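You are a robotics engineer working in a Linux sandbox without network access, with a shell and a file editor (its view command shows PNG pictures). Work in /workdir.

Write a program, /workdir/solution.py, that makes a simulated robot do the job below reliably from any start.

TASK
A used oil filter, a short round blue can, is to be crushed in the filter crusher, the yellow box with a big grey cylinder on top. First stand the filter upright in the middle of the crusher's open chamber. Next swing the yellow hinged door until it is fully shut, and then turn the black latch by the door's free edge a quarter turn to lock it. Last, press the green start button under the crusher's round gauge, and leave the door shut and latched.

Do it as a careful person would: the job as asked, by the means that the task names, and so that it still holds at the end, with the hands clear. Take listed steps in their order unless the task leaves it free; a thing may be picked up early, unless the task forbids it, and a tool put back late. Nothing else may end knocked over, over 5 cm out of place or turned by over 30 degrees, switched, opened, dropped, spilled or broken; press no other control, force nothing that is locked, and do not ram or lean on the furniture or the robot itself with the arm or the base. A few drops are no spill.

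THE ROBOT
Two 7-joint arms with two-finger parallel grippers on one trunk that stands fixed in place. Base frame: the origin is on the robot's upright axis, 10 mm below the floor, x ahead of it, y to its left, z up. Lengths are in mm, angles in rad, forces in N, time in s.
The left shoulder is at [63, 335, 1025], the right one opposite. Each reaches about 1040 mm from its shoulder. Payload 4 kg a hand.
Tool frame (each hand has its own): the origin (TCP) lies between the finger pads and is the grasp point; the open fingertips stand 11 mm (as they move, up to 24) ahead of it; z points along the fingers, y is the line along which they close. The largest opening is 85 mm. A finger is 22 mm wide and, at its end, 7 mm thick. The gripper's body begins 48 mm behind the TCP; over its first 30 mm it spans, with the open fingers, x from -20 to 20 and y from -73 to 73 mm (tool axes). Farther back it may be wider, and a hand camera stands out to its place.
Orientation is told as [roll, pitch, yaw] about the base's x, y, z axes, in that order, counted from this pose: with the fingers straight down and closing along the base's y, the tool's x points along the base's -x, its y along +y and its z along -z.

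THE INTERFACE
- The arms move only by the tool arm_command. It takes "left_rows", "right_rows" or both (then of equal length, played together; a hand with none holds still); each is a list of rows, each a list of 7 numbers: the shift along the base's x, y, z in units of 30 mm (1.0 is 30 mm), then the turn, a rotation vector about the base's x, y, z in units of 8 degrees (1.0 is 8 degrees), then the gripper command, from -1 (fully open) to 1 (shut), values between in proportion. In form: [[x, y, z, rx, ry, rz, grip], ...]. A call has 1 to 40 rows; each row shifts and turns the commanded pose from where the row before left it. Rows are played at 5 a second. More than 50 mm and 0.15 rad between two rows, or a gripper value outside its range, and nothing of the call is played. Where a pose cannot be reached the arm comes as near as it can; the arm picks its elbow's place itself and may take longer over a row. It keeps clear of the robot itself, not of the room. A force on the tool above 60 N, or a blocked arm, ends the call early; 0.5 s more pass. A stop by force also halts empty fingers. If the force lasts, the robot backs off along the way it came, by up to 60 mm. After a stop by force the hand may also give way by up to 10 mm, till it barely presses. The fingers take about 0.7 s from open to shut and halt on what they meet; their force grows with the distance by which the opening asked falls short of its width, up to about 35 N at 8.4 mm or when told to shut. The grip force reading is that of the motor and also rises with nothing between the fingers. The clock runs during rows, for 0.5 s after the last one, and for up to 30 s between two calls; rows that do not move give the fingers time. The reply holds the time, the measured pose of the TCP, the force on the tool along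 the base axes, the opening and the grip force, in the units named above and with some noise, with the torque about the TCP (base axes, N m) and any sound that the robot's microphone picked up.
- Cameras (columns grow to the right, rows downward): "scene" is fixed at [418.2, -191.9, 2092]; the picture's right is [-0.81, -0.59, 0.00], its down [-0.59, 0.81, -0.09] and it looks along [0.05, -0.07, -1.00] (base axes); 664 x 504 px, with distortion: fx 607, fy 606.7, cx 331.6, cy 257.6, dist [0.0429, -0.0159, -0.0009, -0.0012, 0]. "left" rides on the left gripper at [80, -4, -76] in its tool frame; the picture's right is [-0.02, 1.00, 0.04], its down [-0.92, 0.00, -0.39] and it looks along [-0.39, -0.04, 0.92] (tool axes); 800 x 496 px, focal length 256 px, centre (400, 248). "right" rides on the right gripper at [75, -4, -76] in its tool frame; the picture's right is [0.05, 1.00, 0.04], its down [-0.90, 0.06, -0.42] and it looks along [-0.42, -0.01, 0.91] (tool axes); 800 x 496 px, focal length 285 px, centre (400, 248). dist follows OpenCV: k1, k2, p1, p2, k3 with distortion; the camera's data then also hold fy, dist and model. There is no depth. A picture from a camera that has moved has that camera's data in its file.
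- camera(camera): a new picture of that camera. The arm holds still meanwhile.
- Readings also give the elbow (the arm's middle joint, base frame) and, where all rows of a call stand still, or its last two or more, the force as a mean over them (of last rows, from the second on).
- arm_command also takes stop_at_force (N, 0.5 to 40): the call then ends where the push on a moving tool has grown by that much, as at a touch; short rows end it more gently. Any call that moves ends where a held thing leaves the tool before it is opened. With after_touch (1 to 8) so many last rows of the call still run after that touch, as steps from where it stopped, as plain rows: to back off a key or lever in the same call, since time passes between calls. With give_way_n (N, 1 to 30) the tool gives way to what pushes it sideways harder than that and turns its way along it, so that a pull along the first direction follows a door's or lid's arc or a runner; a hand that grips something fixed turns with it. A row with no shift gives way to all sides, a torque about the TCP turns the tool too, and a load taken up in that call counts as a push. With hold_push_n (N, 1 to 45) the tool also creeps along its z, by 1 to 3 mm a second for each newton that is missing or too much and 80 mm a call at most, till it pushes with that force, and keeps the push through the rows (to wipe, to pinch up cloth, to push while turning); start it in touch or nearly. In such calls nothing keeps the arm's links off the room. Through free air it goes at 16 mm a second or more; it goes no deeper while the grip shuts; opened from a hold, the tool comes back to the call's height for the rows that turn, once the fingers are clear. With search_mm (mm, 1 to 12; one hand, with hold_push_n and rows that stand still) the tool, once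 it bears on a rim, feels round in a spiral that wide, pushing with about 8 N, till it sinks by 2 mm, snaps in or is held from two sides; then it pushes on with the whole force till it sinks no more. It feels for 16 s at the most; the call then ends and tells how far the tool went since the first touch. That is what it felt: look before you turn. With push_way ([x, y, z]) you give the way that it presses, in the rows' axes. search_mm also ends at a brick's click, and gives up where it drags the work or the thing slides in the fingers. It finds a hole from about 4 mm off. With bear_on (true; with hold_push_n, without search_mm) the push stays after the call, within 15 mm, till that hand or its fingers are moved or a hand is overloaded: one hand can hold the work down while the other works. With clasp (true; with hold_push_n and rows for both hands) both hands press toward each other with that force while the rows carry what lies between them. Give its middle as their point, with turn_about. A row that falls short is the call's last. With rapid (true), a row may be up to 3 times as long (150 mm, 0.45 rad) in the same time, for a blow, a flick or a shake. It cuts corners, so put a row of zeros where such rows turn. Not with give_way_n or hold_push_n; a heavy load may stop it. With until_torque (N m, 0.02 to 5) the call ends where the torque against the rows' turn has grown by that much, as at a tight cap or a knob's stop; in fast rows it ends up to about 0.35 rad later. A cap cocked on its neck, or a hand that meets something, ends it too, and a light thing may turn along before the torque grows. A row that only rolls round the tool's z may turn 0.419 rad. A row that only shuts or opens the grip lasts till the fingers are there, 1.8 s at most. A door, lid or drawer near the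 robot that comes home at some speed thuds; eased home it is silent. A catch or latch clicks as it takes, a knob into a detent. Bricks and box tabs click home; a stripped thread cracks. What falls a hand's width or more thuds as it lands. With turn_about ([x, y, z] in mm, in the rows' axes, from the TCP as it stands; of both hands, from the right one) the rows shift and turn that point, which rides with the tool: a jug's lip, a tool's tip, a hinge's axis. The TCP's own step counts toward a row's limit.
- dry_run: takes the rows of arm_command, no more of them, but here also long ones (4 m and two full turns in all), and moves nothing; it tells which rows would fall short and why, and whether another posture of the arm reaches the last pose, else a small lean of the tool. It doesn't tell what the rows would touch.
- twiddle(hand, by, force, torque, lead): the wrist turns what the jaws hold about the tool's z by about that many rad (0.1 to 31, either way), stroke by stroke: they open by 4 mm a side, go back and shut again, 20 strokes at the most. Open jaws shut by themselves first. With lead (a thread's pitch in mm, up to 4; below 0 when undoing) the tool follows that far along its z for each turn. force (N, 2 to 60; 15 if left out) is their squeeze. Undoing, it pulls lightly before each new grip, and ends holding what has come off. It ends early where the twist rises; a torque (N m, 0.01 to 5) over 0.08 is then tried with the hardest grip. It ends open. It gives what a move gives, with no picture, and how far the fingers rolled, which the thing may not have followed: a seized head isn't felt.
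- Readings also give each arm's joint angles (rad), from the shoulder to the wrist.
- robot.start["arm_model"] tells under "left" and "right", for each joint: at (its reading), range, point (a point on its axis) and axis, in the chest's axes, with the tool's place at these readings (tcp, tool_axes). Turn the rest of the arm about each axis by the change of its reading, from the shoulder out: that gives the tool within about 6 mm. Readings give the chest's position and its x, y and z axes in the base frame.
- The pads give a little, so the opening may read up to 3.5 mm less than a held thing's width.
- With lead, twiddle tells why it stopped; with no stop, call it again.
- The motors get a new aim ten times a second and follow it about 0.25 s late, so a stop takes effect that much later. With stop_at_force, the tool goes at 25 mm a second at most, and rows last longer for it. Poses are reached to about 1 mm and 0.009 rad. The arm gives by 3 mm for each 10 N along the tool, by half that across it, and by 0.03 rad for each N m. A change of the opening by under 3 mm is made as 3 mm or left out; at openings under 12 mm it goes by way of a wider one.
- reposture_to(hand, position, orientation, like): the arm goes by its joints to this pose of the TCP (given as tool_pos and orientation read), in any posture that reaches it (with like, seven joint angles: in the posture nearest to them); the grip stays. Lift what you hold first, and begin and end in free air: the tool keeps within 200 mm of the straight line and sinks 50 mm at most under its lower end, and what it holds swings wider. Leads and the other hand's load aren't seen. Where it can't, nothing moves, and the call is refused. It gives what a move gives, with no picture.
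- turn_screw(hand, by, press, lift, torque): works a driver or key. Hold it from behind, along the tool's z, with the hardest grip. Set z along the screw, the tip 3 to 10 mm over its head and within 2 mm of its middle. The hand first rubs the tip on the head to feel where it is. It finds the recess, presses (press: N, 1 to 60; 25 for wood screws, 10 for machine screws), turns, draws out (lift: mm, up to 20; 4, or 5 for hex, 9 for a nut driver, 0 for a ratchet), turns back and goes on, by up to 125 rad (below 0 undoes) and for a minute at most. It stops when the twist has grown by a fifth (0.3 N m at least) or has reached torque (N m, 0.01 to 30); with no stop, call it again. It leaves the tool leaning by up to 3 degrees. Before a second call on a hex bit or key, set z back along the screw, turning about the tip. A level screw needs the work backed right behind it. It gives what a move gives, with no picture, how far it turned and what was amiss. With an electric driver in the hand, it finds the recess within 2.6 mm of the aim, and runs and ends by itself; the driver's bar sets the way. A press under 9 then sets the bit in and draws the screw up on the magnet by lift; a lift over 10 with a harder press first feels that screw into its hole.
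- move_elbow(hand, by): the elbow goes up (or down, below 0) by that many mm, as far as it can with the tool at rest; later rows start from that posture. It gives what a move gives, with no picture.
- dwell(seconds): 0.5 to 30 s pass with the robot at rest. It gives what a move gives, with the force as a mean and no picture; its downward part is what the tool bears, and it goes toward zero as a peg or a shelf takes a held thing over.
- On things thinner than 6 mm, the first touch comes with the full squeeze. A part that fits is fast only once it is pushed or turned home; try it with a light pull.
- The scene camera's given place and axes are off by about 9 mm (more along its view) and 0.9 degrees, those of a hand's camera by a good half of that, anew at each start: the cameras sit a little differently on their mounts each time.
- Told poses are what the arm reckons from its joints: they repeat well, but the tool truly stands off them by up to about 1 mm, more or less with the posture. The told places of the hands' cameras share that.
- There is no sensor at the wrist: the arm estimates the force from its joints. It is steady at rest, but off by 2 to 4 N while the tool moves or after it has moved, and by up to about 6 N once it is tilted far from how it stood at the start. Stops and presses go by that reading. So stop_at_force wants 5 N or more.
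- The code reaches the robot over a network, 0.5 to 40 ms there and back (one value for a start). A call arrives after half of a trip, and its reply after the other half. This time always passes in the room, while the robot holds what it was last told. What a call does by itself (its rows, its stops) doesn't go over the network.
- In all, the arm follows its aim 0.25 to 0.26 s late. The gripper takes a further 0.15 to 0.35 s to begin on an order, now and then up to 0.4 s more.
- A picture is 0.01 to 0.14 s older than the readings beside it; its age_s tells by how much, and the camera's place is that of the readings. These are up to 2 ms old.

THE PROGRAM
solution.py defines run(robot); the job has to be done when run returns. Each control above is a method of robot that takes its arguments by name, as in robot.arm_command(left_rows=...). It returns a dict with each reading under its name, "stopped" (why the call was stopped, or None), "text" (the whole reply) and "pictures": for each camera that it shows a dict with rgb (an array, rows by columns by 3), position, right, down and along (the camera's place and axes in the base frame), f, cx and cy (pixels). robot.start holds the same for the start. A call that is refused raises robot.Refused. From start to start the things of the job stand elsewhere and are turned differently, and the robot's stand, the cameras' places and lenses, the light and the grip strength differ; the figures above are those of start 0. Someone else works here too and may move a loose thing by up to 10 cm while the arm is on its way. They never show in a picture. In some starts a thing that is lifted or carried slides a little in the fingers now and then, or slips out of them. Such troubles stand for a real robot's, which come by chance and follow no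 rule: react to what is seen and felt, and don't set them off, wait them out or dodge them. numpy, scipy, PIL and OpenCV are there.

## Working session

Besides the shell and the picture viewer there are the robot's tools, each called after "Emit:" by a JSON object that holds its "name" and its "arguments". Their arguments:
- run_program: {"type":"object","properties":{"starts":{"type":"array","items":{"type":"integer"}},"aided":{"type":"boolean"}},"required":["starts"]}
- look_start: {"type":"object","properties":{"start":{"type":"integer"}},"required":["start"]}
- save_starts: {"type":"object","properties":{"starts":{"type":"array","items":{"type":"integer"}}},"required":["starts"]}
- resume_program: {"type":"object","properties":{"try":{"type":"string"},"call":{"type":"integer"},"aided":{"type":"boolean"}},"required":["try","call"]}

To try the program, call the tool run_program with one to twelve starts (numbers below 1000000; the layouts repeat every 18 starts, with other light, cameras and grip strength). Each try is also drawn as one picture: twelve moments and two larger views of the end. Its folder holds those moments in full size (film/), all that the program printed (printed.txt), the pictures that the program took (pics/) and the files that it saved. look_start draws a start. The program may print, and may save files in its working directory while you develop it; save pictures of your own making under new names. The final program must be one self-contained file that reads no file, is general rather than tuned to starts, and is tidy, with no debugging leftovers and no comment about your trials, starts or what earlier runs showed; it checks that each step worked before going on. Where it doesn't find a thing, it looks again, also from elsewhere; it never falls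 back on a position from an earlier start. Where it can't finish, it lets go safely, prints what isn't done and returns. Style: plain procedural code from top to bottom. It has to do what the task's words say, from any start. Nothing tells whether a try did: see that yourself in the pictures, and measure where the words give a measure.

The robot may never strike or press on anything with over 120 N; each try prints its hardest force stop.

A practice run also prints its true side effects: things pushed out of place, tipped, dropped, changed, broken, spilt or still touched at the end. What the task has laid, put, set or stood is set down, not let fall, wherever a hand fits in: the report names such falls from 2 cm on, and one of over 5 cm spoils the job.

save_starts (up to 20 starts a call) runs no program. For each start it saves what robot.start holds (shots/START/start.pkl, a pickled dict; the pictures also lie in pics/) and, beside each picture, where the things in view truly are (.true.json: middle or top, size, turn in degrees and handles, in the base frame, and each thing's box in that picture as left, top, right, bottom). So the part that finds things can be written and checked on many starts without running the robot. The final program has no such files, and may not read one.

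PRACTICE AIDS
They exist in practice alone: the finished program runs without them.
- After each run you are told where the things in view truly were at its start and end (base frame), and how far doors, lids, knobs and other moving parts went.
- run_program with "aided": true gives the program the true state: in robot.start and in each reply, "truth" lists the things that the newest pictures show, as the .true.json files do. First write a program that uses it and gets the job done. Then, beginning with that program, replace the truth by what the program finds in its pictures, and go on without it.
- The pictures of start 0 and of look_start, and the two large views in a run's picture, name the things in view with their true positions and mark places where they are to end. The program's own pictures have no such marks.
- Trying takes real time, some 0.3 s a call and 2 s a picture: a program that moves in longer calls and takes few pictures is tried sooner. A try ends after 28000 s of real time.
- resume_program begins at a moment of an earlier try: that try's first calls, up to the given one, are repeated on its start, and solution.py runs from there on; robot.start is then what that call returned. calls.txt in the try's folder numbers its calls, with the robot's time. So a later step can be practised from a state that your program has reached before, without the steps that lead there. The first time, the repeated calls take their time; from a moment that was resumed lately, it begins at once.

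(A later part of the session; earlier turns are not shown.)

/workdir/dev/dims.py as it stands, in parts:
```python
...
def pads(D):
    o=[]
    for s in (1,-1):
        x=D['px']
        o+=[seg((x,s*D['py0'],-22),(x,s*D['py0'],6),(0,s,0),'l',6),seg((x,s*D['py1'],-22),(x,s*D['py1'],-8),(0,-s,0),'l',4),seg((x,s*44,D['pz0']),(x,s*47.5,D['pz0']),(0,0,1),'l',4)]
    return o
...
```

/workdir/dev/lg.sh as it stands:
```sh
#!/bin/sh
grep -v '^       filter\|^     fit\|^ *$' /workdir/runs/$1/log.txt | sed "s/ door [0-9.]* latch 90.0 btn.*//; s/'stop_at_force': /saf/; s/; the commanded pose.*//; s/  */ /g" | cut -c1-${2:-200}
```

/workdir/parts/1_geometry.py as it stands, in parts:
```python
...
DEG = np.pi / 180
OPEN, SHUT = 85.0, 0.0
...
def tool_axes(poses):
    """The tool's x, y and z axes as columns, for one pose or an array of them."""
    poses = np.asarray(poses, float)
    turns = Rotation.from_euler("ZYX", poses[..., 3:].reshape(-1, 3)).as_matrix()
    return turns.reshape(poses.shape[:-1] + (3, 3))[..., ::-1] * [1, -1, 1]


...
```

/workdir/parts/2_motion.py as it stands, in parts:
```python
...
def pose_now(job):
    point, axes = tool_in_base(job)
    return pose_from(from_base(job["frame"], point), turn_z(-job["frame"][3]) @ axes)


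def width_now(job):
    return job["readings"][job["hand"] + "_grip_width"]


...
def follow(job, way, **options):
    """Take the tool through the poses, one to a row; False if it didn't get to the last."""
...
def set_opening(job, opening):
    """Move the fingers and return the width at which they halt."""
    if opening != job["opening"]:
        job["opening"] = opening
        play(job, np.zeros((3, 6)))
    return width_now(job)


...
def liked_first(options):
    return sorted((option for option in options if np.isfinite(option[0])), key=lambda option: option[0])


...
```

```bash
cd /workdir && dev/lg.sh 018_start100 220 | tail -40; echo; cat parts/6_rest.py
```

```text
 seen [-285.9 -60.3 15. 0. 0. ]
 play 3 {saf12} True t 62.8 [-285.5 -60.7 22.5 -0.1 10.3 0. ] w 85.3 F [ 0.3 -1.3 0.6] M [-0.1 -0.2 0.1]
 play 3 {} True t 64.5 [-285.6 -60.5 22.7 -0.2 10.3 0.1] w 74.5 F [ 0.2 -1.6 0.9] M [-0.2 -0.2 0.1]
 play 15 {saf20} True t 71.3 [-176.6 -0.2 62.9 -0.2 10.2 0.1] w 74.5 F [-0.5 -0.3 -3.7] M [-0.2 -0.4 0. ]
 look 6 t 72.4 [-176.8 0.1 62.2 -0.2 10.3 0. ] q [ 0.8 0.9 0.3 1.8 -0.6 -0.9 0.1]
 play 14 {saf12} True t 80.0 [-0.8 -1. 62.4 0.3 9.9 0.2] w 74.5 F [ 0.3 -0.2 -3.7] M [-0.1 -0.3 -0.1]
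 !! 82.8 ["stopped in row 12 (right hand): the force on the tool changed by as much as was asked
 play 22 {saf6} False t 82.8 [-0.4 -1.8 52.7 0.2 10. 0.1] w 74.5 F [-1. -0.1 0.9] M [-0.3 -0.1 -0.1]
 play 3 {} True t 84.4 [-0.4 -1.8 52.5 0.2 10. 0.1] w 84.7 F [-1.1 0.6 0.1] M [-0.2 -0.3 -0.2]
 play 23 {} True t 89.7 [-219.7 -15.3 115.1 0.1 14.8 0.2] w 84.7 F [ 2. -4.1 0.5] M [-0.1 -0.1 0.5]
 look 7 t 90.8 [-219.7 -15.2 115. 0.1 14.8 0.2] q [ 0.8 0.6 0.3 1.9 -0.6 -0.7 0.2]
 seen [-1.3 -0.7 45. 0. 0. ]
 play 3 {} True t 93.2 [-219.7 -15.2 115. 0.1 14.8 0.2] w 0.0 F [ 2. -4.3 0.2] M [-0.1 -0.2 0.5]
 play 37 {} True t 109.9 [-179.1 -64.1 187.2 -34.8 18.6 0.1] w 0.0 F [ 1.7 -0.3 -2.7] M [-0.4 -0.4 -0.2]
 !! 112.9 ['heard: click', "stopped in row 12 (right hand): the force on the tool changed by as much as was asked
 play 14 {saf10} False t 112.9 [-163.6 -64. 186.9 -35.2 18.5 0.1] w 0.0 F [-3.2 -1.8 -2. ] M [-0.3 -0.5 0. ]
 play 6 {} True t 114.6 [-217.9 -38.9 201.8 -34.5 18.5 0.1] w 0.0 F [ 3.2 0.5 -0.7] M [-0.2 -0.2 -0.3]
 play 3 {} True t 116.3 [-217.8 -38.5 201.8 -34.6 18.5 0.1] w 24.1 F [ 2.9 0.6 -0.6] M [-0.2 -0.2 -0.3]
 play 4 {saf12} True t 126.6 [-179.8 -127.7 186.3 0.2 -0. -0. ] w 24.1 F [-0.8 -0. 1.3] M [-0.3 -0.1 0. ]
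 play 3 {} True t 128.5 [-180.4 -126.7 186.3 0.1 -0. 0. ] w 8.7 F [-1.7 -0.2 0.7] M [-0.3 -0.6 0.1]
 play 20 {} True t 133.1 [-180.4 -125.9 185.3 0.3 0.1 -91.6] w 11.3 F [-0.2 0.8 0.6] M [ 0.5 -0.4 0.6]
 play 3 {} True t 134.6 [-180.3 -127.2 186.2 0.1 -0. -92.9] w 24.1 F [1.5 0.9 0.1] M [-0.3 -0.3 -0.1]
 play 4 {} True t 136.1 [-225.8 -127.2 186.3 0.3 -0. -92.9] w 24.1 F [1.5 0.2 0.2] M [-0.2 -0.3 -0.1]
 play 4 {saf12} True t 139.8 [-179.8 -127.5 186.3 0.1 -0.2 -88.5] w 24.1 F [ 1.4 -1. 0.7] M [-0.3 -0.1 0.1]
 play 3 {} True t 142.1 [-180.3 -126.6 185.3 0.2 0.1 -87.4] w 9.6 F [ 0.3 -0. -0.4] M [0.6 0. 0.3]
 play 20 {} True t 146.6 [-180.2 -126.4 185.4 0.3 0.2 -91.7] w 10.7 F [ 0.3 3.2 -4.1] M [ 0.6 0.3 -0.5]
 play 3 {} True t 149.3 [-180.2 -126.9 184.1 0.2 0.2 -92.9] w 24.1 F [ 0.8 -0.4 1.6] M [-0.3 -0.1 0.1]
 play 5 {} True t 151.0 [-225.5 -127.1 184.6 0.2 0.2 -92.9] w 24.1 F [ 0. -1.9 -0.8] M [-0.3 -0.4 0.2]
 play 3 {} True t 152.7 [-225.5 -127. 184.6 0.2 0.2 -92.9] w 0.0 F [-0.2 -2. -0.5] M [-0.3 -0.3 0.2]
 play 8 {} True t 161.0 [-167.7 -155.7 36.7 0.1 15. -0. ] w 0.0 F [-1.2 -2.2 1.9] M [-0.2 -0.1 0.2]
 !! 164.0 ['heard: click', "stopped in row 13 (right hand): the force on the tool changed by as much as was asked
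 play 14 {saf15} False t 164.0 [-155.3 -155.1 37.7 0.1 14.9 -0. ] w 0.0 F [-3.5 -2. 1.7] M [-0.2 -0.1 0.1]
 play 8 {} True t 166.1 [-219.1 -153.7 106.4 0.1 15. -0. ] w 0.0 F [-0.4 -1.3 -2.8] M [-0.1 -0.7 0.2]
 look 8 t 167.2 [-218.9 -153.8 106.3 0.1 14.9 -0. ] q [ 0.2 0.6 -0.1 2.1 -0.2 -0.9 0.1]
 needle 168.0
 play 3 {} True t 173.4 [-311.3 -50.3 174.8 0.1 24.8 -0.1] w 85.3 F [ 1.3 -1. -0.8] M [-0.2 -0.2 0.1]
 look 9 t 180.0 [-311.3 -50.3 174.8 0.1 24.8 -0.1] q [ 0.4 0.3 -0.3 2.1 -1.1 -0.6 0.8]
 needle 0.0
 door_angle -0.75 0.58
Done: the filter is in the chamber, the door is shut and latched, and the crusher was started.



# ---------------------------------------------------------------- door, latch and button

LATCH_OPENING = 24.0
INWARD = np.array([1.0, 0, 0, 0, 0, 0])


def door_options(job):
    """Options for swinging the door nearly shut with the fingertips on the outside of its top rail."""
    balls, tip = hand_balls(job, SHUT), (0, 0, fingertip(SHUT) - 6)
    angles = np.linspace(job["door"] + 15 * DEG, 4 * DEG, int(job["door"] / (7 * DEG)) + 3)
    angles = np.r_[angles[0], angles]
    places = HINGE + np.array([-11, -185, 182]) @ turn_z(angles)
    places[0, 2] += 70

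    def gaps_of(way):
        return ball_gaps(job, balls, way, door=np.minimum(angles, job["door"])) + 20 * (balls[:, 2] > -15) + 3

    for heading, tilt in ((0, 40), (0, 60), (-30, 25), (30, 55), (-45, 50), (0, 75)):
        guess = np.c_[places, np.tile([heading * DEG, tilt * DEG, 0], (len(places), 1))]
        way = relax(job, guess, np.tile([0, 0, 0, 1, 1, 0], (len(guess), 1)) > 0, gaps_of, tip)
        dislike = awkwardness(job, way, gaps_of(way), 4)
        if np.isfinite(dislike):
            yield dislike, fill_in(way), way


def shut_door(job):
    """Swing the door to, then press it home till the fingertips feel it stand where a shut door stands."""
    for force in (10, 25, 40):
        set_opening(job, SHUT)
        way = go_to_best(job, door_options(job))
        if way is None:
            raise RuntimeError("the door is out of the arm's reach")
        if follow(job, fill_in(way, 12)):
            follow(job, fill_in([way[-1], way[-1] + (22 + 0.4 * force) * INWARD], 2), stop_at_force=force)
        pressed = pose_now(job)
        follow(job, fill_in([pressed, shifted(pressed, back=45) - 20 * INWARD]))
        if ball_gaps(job, hand_balls(job, SHUT), pressed, door=0).min() < 4.5:
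            job["door"] = 0.0
            return
        job["door"], _ = door_angle(job, [look(job)])
    raise RuntimeError("the door would not shut")


def latch_options(job, turned):
    """Options for taking the latch by its wing, turning it on and leaving it; the hand may lean in the wing's plane."""
    balls, options = hand_balls(job, LATCH_OPENING), []
    turns = Rotation.from_rotvec(np.outer(np.linspace(turned, 93 * DEG, 20), [-1, 0, 0])).as_matrix()
    for tilt, roll in itertools.product(np.r_[0:36:5, 38:48:2] * DEG, (0, np.pi)):
        depth = 7 - 11 * (np.cos(tilt) + np.sin(tilt))
        grasp = pose_with((0, 0, fingertip(SHUT) - 11), [*(LATCH + [depth, 0, 0]), 0, tilt, roll])
        turning = np.array([pose_from(LATCH + turn @ (grasp[:3] - LATCH), turn @ tool_axes(grasp)) for turn in turns])
        approach = fill_in([shifted(turning[0], back=45), turning[0]])
        way = np.vstack([approach, turning, fill_in([turning[-1], shifted(turning[-1], back=45)])])
        dislike = tilt + awkwardness(job, way, ball_gaps(job, balls, way, skip="latch"), 1)
        options.append((dislike, way, (approach, turning)))
    return liked_first(options)


def lock_latch(job):
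    """Turn the latch; it is locked once the hand has made a quarter turn with the wing still flat between the pads."""
    turned = 0.0
    for _ in range(3):
        set_opening(job, LATCH_OPENING)
        ways = go_to_best(job, latch_options(job, turned))
        if ways is None:
            raise RuntimeError("the latch is out of the arm's reach")
        approach, turning = ways
        if follow(job, approach, stop_at_force=12) and 5 < set_opening(job, SHUT) < 20:
            follow(job, turning)
            turned = np.arcsin(abs(tool_axes(pose_now(job))[2, 1]))
        locked = turned > 86 * DEG and 5 < width_now(job) < 11
        set_opening(job, LATCH_OPENING)
        follow(job, fill_in([pose_now(job), shifted(pose_now(job), back=45)]))
        if locked:
            return
    raise RuntimeError("the latch would not turn")


def button_options(job):
    """Options for pressing the button with the leading corner of the shut fingertips."""
    balls, options = hand_balls(job, SHUT), []
    for heading, tilt in itertools.product(np.arange(-40, 41, 10) * DEG, np.arange(15, 36, 10) * DEG):
        touch = pose_with((9, 5 * np.sign(heading), fingertip(SHUT)), [*BUTTON, heading, tilt, 0])
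        before = touch - [10, 0, 0, 0, 0, 0]
        way = fill_in([shifted(before, back=55, up=55), shifted(before, back=30), before])
        dislike = abs(heading) + tilt + awkwardness(job, way, ball_gaps(job, balls, way, skip="button"), 4)
        options.append((dislike, np.vstack([way, touch + [15, 0, 0, 0, 0, 0]]), way))
    return liked_first(options)


def press_button(job):
    """Press the button, harder each time, till the gauge shows that the crusher runs."""
    for force in (15, 28, 40):
        set_opening(job, SHUT)
        way = go_to_best(job, button_options(job))
        if way is None:
            raise RuntimeError("the button is out of the arm's reach")
        if follow(job, way):
            follow(job, fill_in([way[-1], way[-1] + (20 + 0.4 * force) * INWARD], 2), stop_at_force=force)
        follow(job, way[::-1])
        if needle_turn(job, look(job)) > 30 * DEG:
            return
    raise RuntimeError("the crusher did not start")


def stand_back(job):
    """Take the hand well clear, see the crusher's stroke out and check that the door has stayed shut."""
    if not face(job, FRONT, 0, 25 * DEG, 200):
        raise RuntimeError("the hand could not be taken clear")
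    for _ in range(6):
        job["robot"].dwell(seconds=5)
        view = look(job)
        if needle_turn(job, view) < 30 * DEG:
            break
    if door_angle(job, [view])[0] > 4 * DEG:
        raise RuntimeError("the door has come open again")


# ---------------------------------------------------------------- the job

STEPS = [("find the crusher", find_crusher), ("stand the filter in the chamber", load_filter),
         ("shut the door", shut_door), ("lock the latch", lock_latch), ("press the start button", press_button),
         ("leave the door shut with the hands clear", stand_back)]


def run(robot):
    start = robot.start
    job = {"robot": robot, "model": start["arm_model"], "readings": dict(start), "dice": np.random.default_rng(0),
           "hand": None, "found": False, "door": 0.0, "views": [],
           "free_above": min(start["left_tool_pos"][2], start["right_tool_pos"][2]) - 55}
    for number, (_, step) in enumerate(STEPS):
        try:
            step(job)
        except Exception as trouble:
            print(f"Stopped: {trouble}. Not done: {'; '.join(name for name, _ in STEPS[number:])}.")
            if job["found"] and holding(job):
                with contextlib.suppress(robot.Refused):
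                    leave_filter(job)
            return
    print("Done: the filter is in the chamber, the door is shut and latched, and the crusher was started.")
```

```bash
cd /workdir && dev/lg.sh 018_start108 200 | head -70
```

```text
 travel True [ 0.2 -0. 0.2 0. -0. -0. 0. ]
 look 0 t 15.1 [-423.9 -49.8 332.3 -0. 35.1 0.1] q [ 0.4 0. -0.7 1.6 0.9 1.2 -1.3]
 door_angle 105.0 0.63
 travel True [-0.1 0. -0.1 -0. -0. 0. 0. ]
 look 1 t 21.6 [-335.6 -105.4 239.2 15.2 35.2 0.2] q [ 0. -0. -0.3 1.9 0.1 0.3 -0.1]
 door_angle 105.5 0.64
 look 2 t 29.1 [-291.9 -21.5 133.9 -10.2 14.9 -0.1] q [ 0.8 0.5 -0.2 2. -1.2 -1.1 0.6]
 door_angle 105.0 0.42
 look 3 t 38.7 [-258.3 -123.5 115.5 30. 9.8 -0.2] q [-0.2 0.6 -0.2 2.2 0.6 -1. -0.1]
 door_angle 105.0 0.38
 seen [-183.9 -288.7 15. 0. 0. ]
 look 4 t 45.0 [-238.2 -288.9 116.8 -0. 21.9 0. ] q [-0.1 0.4 -0.1 2.2 0.1 -0.6 -0. ]
 seen [-183.2 -288.7 15. 0. 0. ]
 play 7 {saf12} True t 49.6 [-225.1 -289.6 29.7 -0.1 9.9 -0.2] w 85.2 F [ 2.7 -0.9 -1.3] M [-0.1 -0.1 -0.2]
 look 5 t 50.7 [-225.2 -289.5 29.5 -0. 10. -0.1] q [-0.1 0.8 -0.1 2.3 0.1 -1.3 0. ]
 seen [-183.6 -288.1 15. 0. 0. ]
 play 3 {saf12} True t 53.3 [-183.3 -289. 22.3 -0. 10. -0.1] w 85.2 F [ 3. -0.6 -1. ] M [-0.1 -0.2 -0.1]
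 play 3 {} True t 55.0 [-183.4 -288.9 22.4 0.1 10. -0.1] w 75.7 F [ 1.7 -1.1 -1.5] M [-0.1 -0.3 0. ]
 play 29 {saf20} True t 68.8 [-174.3 -0.1 62.9 0.5 10.1 -0.1] w 70.9 F [ 1.9 -0.2 -5.9] M [ 0. -0.3 -0.4]
 look 6 t 69.9 [-174.5 0.1 62.5 0.5 10.1 -0.2] q [ 0.5 0.8 -0.2 1.8 -0.7 -1.1 0.4]
 !! 74.1 ["stopped in row 18 (right hand): the force on the tool changed by as much as was asked
 play 42 {saf6} False t 74.1 [-173.4 0.7 42.3 0.5 9.9 -0.1] w 70.9 F [ 2.4 -1.6 0.3] M [ 0.1 0.1 -0.1]
 play 3 {} True t 75.8 [-173.4 0.7 42.3 0.6 9.9 -0.1] w 85.2 F [ 2.7 -1.7 0. ] M [ 0. -0. -0.1]
 play 10 {} True t 78.3 [-227.7 -0.6 136.4 0.8 21.9 -0. ] w 85.2 F [ 2.7 -0.8 -1.8] M [ 0.1 -0.3 -0.3]
 look 7 t 79.5 [-227.5 -0. 136.4 0.8 21.9 -0. ] q [ 0.6 0.5 -0.2 1.9 -1.1 -0.7 0.8]
 seen [-177.9 0.1 15. 0. 0. ]
 look 8 t 82.5 [-231.4 0.1 116.6 -0. 21.8 0. ] q [ 0.6 0.5 -0.2 1.9 -1.1 -0.8 0.8]
 seen [-177.7 0.2 15. 0. 0. ]
 play 7 {saf12} True t 87.2 [-219. 0.2 29.9 -0. 10. -0.1] w 85.2 F [ 2.3 -0.9 -0.4] M [-0.1 0.1 -0.2]
 look 9 t 88.3 [-219.1 0.1 30. 0.1 10. -0. ] q [ 0.6 0.9 -0.2 2. -0.7 -1.2 0.3]
 seen [-177.7 0.5 15. 0. 0. ]
 play 3 {saf12} True t 91.1 [-177.5 -0.2 22.4 -0. 10. -0.1] w 85.2 F [ 1.2 -1.9 -2.6] M [ 0. -0.3 -0.2]
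 play 3 {} True t 92.8 [-177.8 -0.3 22.4 -0. 10.1 -0.1] w 75.7 F [ 0.4 -0.9 -2.2] M [-0. -0.3 -0.3]
 play 6 {saf20} True t 95.6 [-175.9 -0. 62.5 0.1 10. -0.1] w 75.7 F [ 2.7 -1.3 -6.1] M [ 0. -0.3 -0.1]
 look 10 t 96.7 [-175.9 -0. 62.6 0.1 10.1 -0.1] q [ 0.6 0.8 -0.2 1.8 -0.7 -1.1 0.4]
 play 14 {saf12} True t 104.3 [-0.3 0.6 61.9 -0.1 10.1 -0.1] w 75.7 F [ 1.7 -0.5 -4. ] M [-0.1 -0. -0.3]
 !! 107.3 ["stopped in row 13 (right hand): the force on the tool changed by as much as was asked
 play 22 {saf6} False t 107.3 [ 0.6 1.1 52.5 -0.1 10.1 -0.1] w 75.7 F [ 1.8 -2.5 -1.1] M [-0.1 -0.2 -0.1]
 play 3 {} True t 108.9 [ 0.5 1.1 52.5 -0.1 10. -0.1] w 85.2 F [ 2.3 -2.5 -0.9] M [-0. -0.1 -0.1]
 play 23 {} True t 114.1 [-220.8 -15.7 114.1 0.1 14.9 -0. ] w 85.2 F [ 3.3 -1.2 -0.8] M [ 0.1 0. -0.3]
 look 11 t 115.2 [-220.7 -15.5 114.1 -0. 14.9 -0. ] q [ 0.6 0.6 -0.2 1.9 -0.9 -0.9 0.5]
 seen [ 1. 0.4 45. 0. 0. ]
 play 3 {} True t 117.8 [-221. -14.6 114.2 -0. 14.9 -0. ] w 0.0 F [ 3.8 -1.2 -1. ] M [ 0.1 -0. -0.4]
 play 41 {} True t 138.5 [-172.1 -76.4 198.4 9.5 64.5 -0. ] w 0.0 F [-0. -0.5 0.6] M [ 0.2 0.1 -0.2]
 !! 141.2 ['heard: click', "stopped in row 11 (right hand): the force on the tool changed by as much as was asked
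 play 14 {saf10} False t 141.2 [-160.3 -75.7 198.3 9.8 65. 0.2] w 0.0 F [ 0.3 -1.5 -0.3] M [ 0.4 0.3 -0. ]
 play 5 {} True t 142.7 [-198.5 -79. 239.6 10. 64.5 0.5] w 0.0 F [ 2. -0.6 -2.2] M [ 0.2 0.1 -0. ]
 play 3 {} True t 144.4 [-198.3 -79.1 239.3 10. 64.5 0.5] w 24.1 F [ 1.7 -0.9 -1.6] M [ 0.3 0.2 -0.1]
 play 4 {saf12} True t 163.2 [-179.8 -127.3 185.8 -0. -0.1 0.1] w 24.1 F [ 1.8 -1. -2.4] M [-0. -0.2 -0.1]
 play 3 {} True t 164.9 [-179.6 -126.2 185.7 0.1 0. -0. ] w 8.8 F [3.3 0.9 0.3] M [-0.2 1.1 -0.2]
 play 20 {} True t 169.4 [-179.6 -125.5 184.9 0.2 -0. -90.6] w 9.2 F [ 6.1 4.1 -0.7] M [ 1.2 0.3 -1.2]
 play 3 {} True t 171.5 [-179.6 -125.5 184.8 0.2 -0. -90.4] w 23.7 F [ 3.4 -1.3 -0.2] M [-0.1 -0.2 0. ]
 play 5 {} True t 173.0 [-224.2 -125.4 184.7 0.2 -0. -90.4] w 23.7 F [ 4.2 -0.5 -2. ] M [-0.1 -0.2 -0.2]
 play 3 {} True t 174.6 [-224.2 -125.5 184.8 0.2 -0. -90.4] w 0.0 F [ 4.4 -0.6 -2. ] M [-0.1 -0.2 -0.2]
 play 8 {} True t 183.3 [-168.1 -154.9 37. -0.1 14.9 0. ] w 0.0 F [ 3.2 -0. -1. ] M [-0.1 -0.1 -0.4]
 !! 186.4 ['heard: click', "stopped in row 13 (right hand): the force on the tool changed by as much as was asked
 play 14 {saf15} False t 186.4 [-154. -154.9 37. -0.1 14.9 0. ] w 0.0 F [ 1.3 -1.5 -0.8] M [-0.1 0. -0. ]
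 play 8 {} True t 188.5 [-220.4 -154.6 107.2 -0.1 15. 0. ] w 0.0 F [ 3.6 -1.3 -2.6] M [-0. -0.2 -0.2]
 look 12 t 189.6 [-220.1 -154.5 106.9 -0.2 14.9 0. ] q [ 0.9 0.6 0.8 2.2 -0.1 -0.8 -0.4]
 needle 168.0
 play 3 {} True t 195.4 [-311.6 -50.5 174.1 0.3 24.8 0.1] w 85.2 F [ 3.4 -0.3 -0.1] M [-0. 0.1 -0.1]
 look 13 t 202.0 [-311.5 -50.4 174.1 0.3 24.8 0.1] q [ 1.7 0.5 1.3 2.1 -0.8 -0.2 0.3]
 needle 0.0
 door_angle 0.0 0.6
Done: the filter is in the chamber, the door is shut and latched, and the crusher was started.
```

```bash
cd /workdir && ls -d */018_* 2>/dev/null | head -3; cat dev/lg.sh; for s in 100 101 102 103 104 105 106 107 108 109 110 111; do echo == $s; dev/lg.sh 018_start$s 200 | grep -B1 'play 20 {}' | grep -E ' w +(8|9|10|11|12)\.' ; done; sed -n 1,400p parts/2_motion.py
```

```text
runs/018_start100
runs/018_start101
runs/018_start102
#!/bin/sh
grep -v '^       filter\|^     fit\|^ *$' /workdir/runs/$1/log.txt | sed "s/ door [0-9.]* latch 90.0 btn.*//; s/'stop_at_force': /saf/; s/; the commanded pose.*//; s/  */ /g" | cut -c1-${2:-200}
== 100
 play 3 {} True t 128.5 [-180.4 -126.7 186.3 0.1 -0. 0. ] w 8.7 F [-1.7 -0.2 0.7] M [-0.3 -0.6 0.1]
 play 20 {} True t 133.1 [-180.4 -125.9 185.3 0.3 0.1 -91.6] w 11.3 F [-0.2 0.8 0.6] M [ 0.5 -0.4 0.6]
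 play 3 {} True t 142.1 [-180.3 -126.6 185.3 0.2 0.1 -87.4] w 9.6 F [ 0.3 -0. -0.4] M [0.6 0. 0.3]
 play 20 {} True t 146.6 [-180.2 -126.4 185.4 0.3 0.2 -91.7] w 10.7 F [ 0.3 3.2 -4.1] M [ 0.6 0.3 -0.5]
== 101
 play 3 {} True t 142.3 [-181.8 -126.9 188.2 0. 10.1 -0. ] w 9.0 F [3. 1.1 0.8] M [ 0.2 0.8 -0.4]
 play 20 {} True t 146.9 [-182. -123.4 184.8 -9.9 -0.1 -90.5] w 9.4 F [-3.1 2. -0.4] M [ 1.5 -0.2 -0.3]
== 102
 play 3 {} True t 132.7 [-180.1 -127.2 186.5 -0. 0. -0. ] w 8.8 F [0.1 1.2 4.2] M [-0.3 1.6 0.2]
 play 20 {} True t 137.2 [-179.9 -126. 185.4 0.3 -0.1 -90.4] w 9.2 F [-0.6 6.1 3.6] M [ 1. 0.7 -1.5]
== 103
 play 3 {} True t 147.5 [-182.6 -126.8 191.4 0.2 25.2 0.1] w 8.8 F [-1.3 0.1 0.5] M [ 0. 0.6 -0. ]
 play 20 {} True t 152.0 [-182.6 -121. 185.3 -24.8 -0.7 -91.1] w 9.2 F [1.3 1. 1.4] M [ 1. 0.5 -0.2]
== 104
 play 3 {} True t 133.6 [-179.8 -126.9 185.8 0. -0.1 0. ] w 8.7 F [5.7 1.9 2.1] M [-0. 1.4 -0.1]
 play 20 {} True t 138.1 [-179.8 -125.9 184.8 0.2 0.1 -90.5] w 9.1 F [1.5 3.6 2.2] M [ 1.7 0.1 -0.3]
== 105
 play 3 {} True t 133.9 [-182.1 -127. 189.4 -0. 15.1 -0.1] w 8.9 F [ 0.7 -1.1 1.5] M [-0.3 1. -0.3]
 play 20 {} True t 138.4 [-182.1 -123.1 185.3 -14.9 -0.3 -90.6] w 9.2 F [-0.8 0.9 0.9] M [ 1.4 0.3 -1.2]
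== 106
 play 3 {} True t 143.5 [-179.5 -126.8 186. 0.2 0. 0. ] w 8.8 F [-2.8 -1.7 1.5] M [-0. 0.5 0.8]
 play 20 {} True t 148.1 [-179.7 -126.4 185.6 0.2 0.2 -92. ] w 9.6 F [-0.8 0.4 2.4] M [0.5 0.3 0.7]
== 107
 play 3 {} True t 153.2 [-181.3 -127.1 186.9 -0.1 4.9 -0. ] w 8.9 F [-1. 1.4 1.1] M [-0.2 -0.5 0. ]
 play 20 {} True t 157.7 [-181. -125.4 185.3 -5. -0. -90.6] w 9.2 F [-2.1 3.7 1.6] M [ 1.2 0.2 -0.2]
== 108
 play 3 {} True t 164.9 [-179.6 -126.2 185.7 0.1 0. -0. ] w 8.8 F [3.3 0.9 0.3] M [-0.2 1.1 -0.2]
 play 20 {} True t 169.4 [-179.6 -125.5 184.9 0.2 -0. -90.6] w 9.2 F [ 6.1 4.1 -0.7] M [ 1.2 0.3 -1.2]
== 109
 play 3 {} True t 142.2 [-179.8 -126.9 185.8 0.1 -0.1 -0. ] w 8.9 F [ 0.1 2.4 -3.5] M [ 0.1 0.2 -0.2]
 play 20 {} True t 146.8 [-179.8 -125.9 185.2 0.1 0.1 -90.7] w 9.1 F [-0.6 3.5 -6. ] M [ 1.3 -1.2 0.9]
== 110
 play 3 {} True t 149.9 [-179.8 -126.7 185.6 -0.2 0. -0. ] w 8.9 F [-5. -1. 0.8] M [ 0. -0.5 0.3]
 play 20 {} True t 154.4 [-179.8 -126. 185.3 0.1 -0. -90.8] w 9.2 F [-1.6 -0.7 1.8] M [1.2 0.2 0.8]
== 111
 play 3 {} True t 129.9 [-182.1 -127. 189.1 -0. 14.8 -0. ] w 8.8 F [6. 0.7 1.2] M [-0.5 1.6 0. ]
 play 20 {} True t 134.4 [-182.1 -123.2 185.1 -15. -0.3 -90.4] w 9.1 F [6.6 2.6 0.5] M [ 0.8 0.6 -1. ]


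# ---------------------------------------------------------------- moving

def keep(job, reply):
    job["readings"].update(reply)
    return reply


def tool_in_base(job):
    readings, hand = job["readings"], job["hand"]
    axes = Rotation.from_euler("xyz", readings[hand + "_orientation"]).as_matrix() @ FINGERS_DOWN
    return np.array(readings[hand + "_tool_pos"], float), axes


def pose_now(job):
    point, axes = tool_in_base(job)
    return pose_from(from_base(job["frame"], point), turn_z(-job["frame"][3]) @ axes)


def width_now(job):
    return job["readings"][job["hand"] + "_grip_width"]


def use_hand(job, hand):
    """Make this the working hand, and note how its camera is told to sit on it."""
    start = job["robot"].start
    picture = start["pictures"][hand]
    point, axes = tool_in_base({"readings": start, "hand": hand})
    job["mount"] = (picture["position"] - point) @ axes, axes.T @ camera_axes(picture)
    job["hand"], job["opening"], job["camera_fix"] = hand, OPEN, np.zeros(6)
    job["aim"] = tool_in_base(job)


def play(job, rows, **options):
    """Play rows of six numbers with the present grip; False if the arm stopped or fell short."""
    grip = 1 - 2 * job["opening"] / OPEN
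    for first in range(0, len(rows), 40):
        options[job["hand"] + "_rows"] = [[*map(float, row), grip] for row in rows[first:first + 40]]
        reply = keep(job, job["robot"].arm_command(**options))
        if reply["stopped"] or "out of reach" in reply["text"]:
            job["aim"] = tool_in_base(job)
            return False
    return True


def follow(job, way, **options):
    """Take the tool through the poses, one to a row; False if it didn't get to the last."""
    rows = []
    for point, axes in zip(to_base(job["frame"], way[:, :3]), turn_z(job["frame"][3]) @ tool_axes(way)):
        turn = Rotation.from_matrix(axes @ job["aim"][1].T).as_rotvec()
        rows.append(np.r_[(point - job["aim"][0]) / 30, turn / (8 * DEG)])
        job["aim"] = point, axes
    return play(job, rows, **options)


def set_opening(job, opening):
    """Move the fingers and return the width at which they halt."""
    if opening != job["opening"]:
        job["opening"] = opening
        play(job, np.zeros((3, 6)))
    return width_now(job)


def travel(job, goal):
    """Take the arm to a posture, in hops short enough that it keeps to the checked route."""
    route = find_route(job, goal)
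    if route is None:
        return False
    for start, end in zip(route, route[1:]):
        for joints in np.linspace(start, end, int(np.abs(end - start).max() / 0.6) + 2)[1:]:
            tcp, tool, _, _ = arm_at(job, joints)
            point, axes = to_base(job["frame"], tcp[0]), turn_z(job["frame"][3]) @ tool[0]
            try:
                reply = keep(job, job["robot"].reposture_to(
                    hand=job["hand"], position=point.tolist(),
                    orientation=euler(axes @ FINGERS_DOWN, "xyz").tolist(), like=joints.tolist()))
            except job["robot"].Refused:
                return False
            job["aim"] = tool_in_base(job) if reply["stopped"] else (point, axes)
            if reply["stopped"]:
                return False
    return True


def go_to_best(job, options, compare=3):
    """Of options (dislike, way, tag), liked ones first, go to the start of one the arm can follow; gives its tag."""
    ranked = []
    for dislike, way, tag in itertools.islice(options, 25):
        postures = best_postures(job, way)
        ranked += [(dislike + cost, joints, tag) for cost, joints in postures]
        compare -= bool(postures)
        if compare == 0 or (postures and postures[0][0] < 0.5):
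            break
    for _, joints, tag in sorted(ranked, key=lambda entry: entry[0]):
        if travel(job, joints):
            return tag
    return None


def awkwardness(job, way, gaps, least):
    """How much a way cramps or stretches the arm and grazes things; infinite if it can't be taken."""
    reach, gap = wrist_reach(job, way), gaps.min()
    if reach.min() < 243 or reach.max() > 715 or gap < least:
        return np.inf
    return max(300 - reach.min(), reach.max() - 660, 0) / 50 + max(3 * least - gap, 0) / (2 * least)


def liked_first(options):
    return sorted((option for option in options if np.isfinite(option[0])), key=lambda option: option[0])


def relax(job, guess, loose, gaps_of, spot=(0, 0, 0)):
    """Bend the way of a spot of the tool, by its loose numbers, till it is clear of things and in easy reach."""
    def bent(values):
        change = np.zeros(guess.shape)
        change[loose] = values
        return change, pose_with(spot, guess + change * [1, 1, 0.3, 0.006, 0.003, 0])

    def troubles(values):
        change, way = bent(values)
        grazing = np.linalg.norm(np.maximum(14 - gaps_of(way), 0), axis=1)
        cramping = np.maximum(np.abs(wrist_reach(job, way) - 480) - 200, 0)
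        return np.c_[grazing, 0.3 * cramping, 0.2 * np.diff(change, axis=0, append=change[-1:]), 0.01 * change].ravel()

    ahead = np.nonzero(loose)[0] - np.repeat(np.arange(len(guess)), 14)[:, None]
    return bent(least_squares(troubles, np.zeros(loose.sum()), jac_sparsity=(ahead == 0) | (ahead == 1),
                              x_scale=50, ftol=1e-3, max_nfev=30).x)[1]


def park(job):
    """Swing the working arm, as it is, round its upright first joint out to its own side."""
    joints = joints_now(job)
    tcp, _, points, axes = (values[0] for values in arm_at(job, joints))
    x, y, _ = turn_z(job["frame"][3]) @ (tcp - points[0])
    joints[0] += axes[0, 2] * ((75 if job["hand"] == "left" else -75) * DEG - np.arctan2(y, x))
    if not travel(job, joints):
        raise RuntimeError("the idle arm could not be moved out of the way")


def face(job, target, heading, tilt, distance, above_axis=0.0):
    """Point the open hand at a target, as nearly from the given side and distance as the arm and the room allow."""
    balls = hand_balls(job, OPEN)
    options = []
    for aside, steeper, farther in itertools.product(range(-45, 46, 15), range(-10, 41, 10), (-50, 0, 60, 130)):
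        pointing = [*target, heading + aside * DEG, tilt + steeper * DEG, 0]
        way = pose_with((above_axis, 0, distance + farther), [pointing])
        dislike = abs(aside) / 40 + abs(steeper) / 25 + abs(farther) / 120
        if way[0, 2] > BENCH + FILTER_HEIGHT + 50:
            options.append((dislike + awkwardness(job, way, ball_gaps(job, balls, way) - 20, 10), way, True))
    if not go_to_best(job, liked_first(options)):
        return False
    set_opening(job, OPEN)
    return True
```

```bash
cd /workdir && cp -r parts parts_018 && python3 - <<'EOF'
from dev.sub import sub
sub('6_rest.py',[
('''    turns = Rotation.from_rotvec(np.outer(np.linspace(turned, 93 * DEG, 20), [-1, 0, 0])).as_matrix()
''','''    angles = np.r_[np.linspace(turned, 93 * DEG, 20), np.r_[95:102:2] * DEG]
    turns = Rotation.from_rotvec(np.outer(angles, [-1, 0, 0])).as_matrix()
'''),
('''        options.append((dislike, way, (approach, turning)))
    return liked_first(options)


def lock_latch(job):
    """Turn the latch; it is locked once the hand has made a quarter turn with the wing still flat between the pads."""
    turned = 0.0
    for _ in range(3):
''','''        options.append((dislike, way, (approach, turning[:20], turning[20:])))
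    return liked_first(options)


def latch_turn(job, thickness):
    """How far the gripped latch has turned: as far as the hand, less the angle at which it wedges the pads apart."""
    _, y, z = tool_axes(pose_now(job))[:, 1]
    return (np.arctan2(-z, y) + 45 * DEG) % np.pi - 45 * DEG - (width_now(job) - thickness) / FINGER_WIDTH


def lock_latch(job):
    """Turn the latch a quarter turn; where a stiff one lags behind the hand, turn on till it has caught up."""
    turned, thickness = 0.0, 20.0
    for enough in (88.5 * DEG, 87.5 * DEG, 85 * DEG):
'''),
('''        approach, turning = ways
        if follow(job, approach, stop_at_force=12) and 5 < set_opening(job, SHUT) < 20:
            follow(job, turning)
            turned = np.arcsin(abs(tool_axes(pose_now(job))[2, 1]))
        locked = turned > 86 * DEG and 5 < width_now(job) < 11
''','''        approach, turning, beyond = ways
        if follow(job, approach, stop_at_force=12) and 5 < set_opening(job, SHUT) < 14:
            thickness = min(thickness, width_now(job))
            for stretch in [turning, *beyond[:, None]]:
                went_well = follow(job, stretch) and width_now(job) > 5
                turned = latch_turn(job, thickness) if width_now(job) > 5 else turned
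                if turned > enough or not went_well:
                    break
'''),
('''        if locked:
            return
    raise RuntimeError("the latch would not turn")''','''        if turned > enough:
            return
    raise RuntimeError("the latch would not turn")'''),
('''LATCH_OPENING = 24.0
''','''LATCH_OPENING, FINGER_WIDTH = 24.0, 22.0
'''),
])
EOF
grep -n "latch_options" dev/*.py; cat dev/both.sh; cat dev/plan.py
```

```text
dev/plan.py:24:    job['door']=0;job['opening']=24;tag=best(m,job,'latch',m.latch_options(job,0))
dev/tail_exp.py:15:        approach, turning, away = go_to_best(job, latch_options(job))
#!/bin/sh
cd /workdir; export OMP_NUM_THREADS=1
python3 dev/$1 0 1 2 3 4 5 6 7 8 25 > /tmp/a.txt 2>&1 & python3 dev/$1 9 10 11 12 13 14 15 16 17 43 > /tmp/b.txt 2>&1; wait; cat /tmp/a.txt /tmp/b.txt
from fake import *
D=np.array([1,1,1,np.pi/180,np.pi/180,np.pi/180])
def sh(p):return (p/D).round().astype(int)
def best(m,job,name,opts):
    t=time.time();seen=[]
    bp=m.best_postures
    def w(j,way):
        r=bp(j,way);seen.append(round(float(r[0][0]),1) if r else None);return r
    m.best_postures=w
    tag=m.go_to_best(job,opts);m.best_postures=bp
    print('  ',name,'%.1fs'%(time.time()-t),seen,'FAIL' if tag is None else '',end=' ')
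    return tag
if __name__=='__main__':
  for n in map(int,sys.argv[1:]):
    m=load();rb=Fake(m,n);job=newjob(m,rb);T,fr,log=stub(m,n);m.find_crusher(job)
    F=m.from_base(fr,np.array(T['used oil filter']['centre']));st=np.r_[F[:2],15,0,0];print(n,st[:2])
    tag=best(m,job,'load',m.moving_options(job,st,[m.SIDE_TILT],[m.CHAMBER_PLACE]))
    if tag:
        tag=(*tag,m.ways_off(job,m.grasp_of(m.CHAMBER_PLACE,0,m.SIDE_TILT))[0][1]);print(sh(tag[0][-1]),'gate',sh(tag[1][np.argmax(tag[1][:,2]>tag[1][-1,2]-.1)]),'max',sh(tag[1].max(0)),'min',sh(tag[1].min(0)),sh(tag[2][-1]),'reach',[round(m.wrist_reach(job,w).min()) for w in tag]);m.follow(job,np.vstack(tag))
    else:print()
    job['opening']=0;tag=best(m,job,'door',m.door_options(job))
    if tag is not None: print(sh(tag[0]),sh(tag[len(tag)//2]),sh(tag[-1]));m.follow(job,m.fill_in([*tag,m.shifted(tag[-1],back=30)]))
    else:print()
    job['door']=0;job['opening']=24;tag=best(m,job,'latch',m.latch_options(job,0))
    if tag:print(sh(tag[0][-1]));m.follow(job,np.vstack(tag))
    else:print()
    job['opening']=0;tag=best(m,job,'button',m.button_options(job))
    if tag is not None:print(sh(tag[-1]))
    else:print()
```

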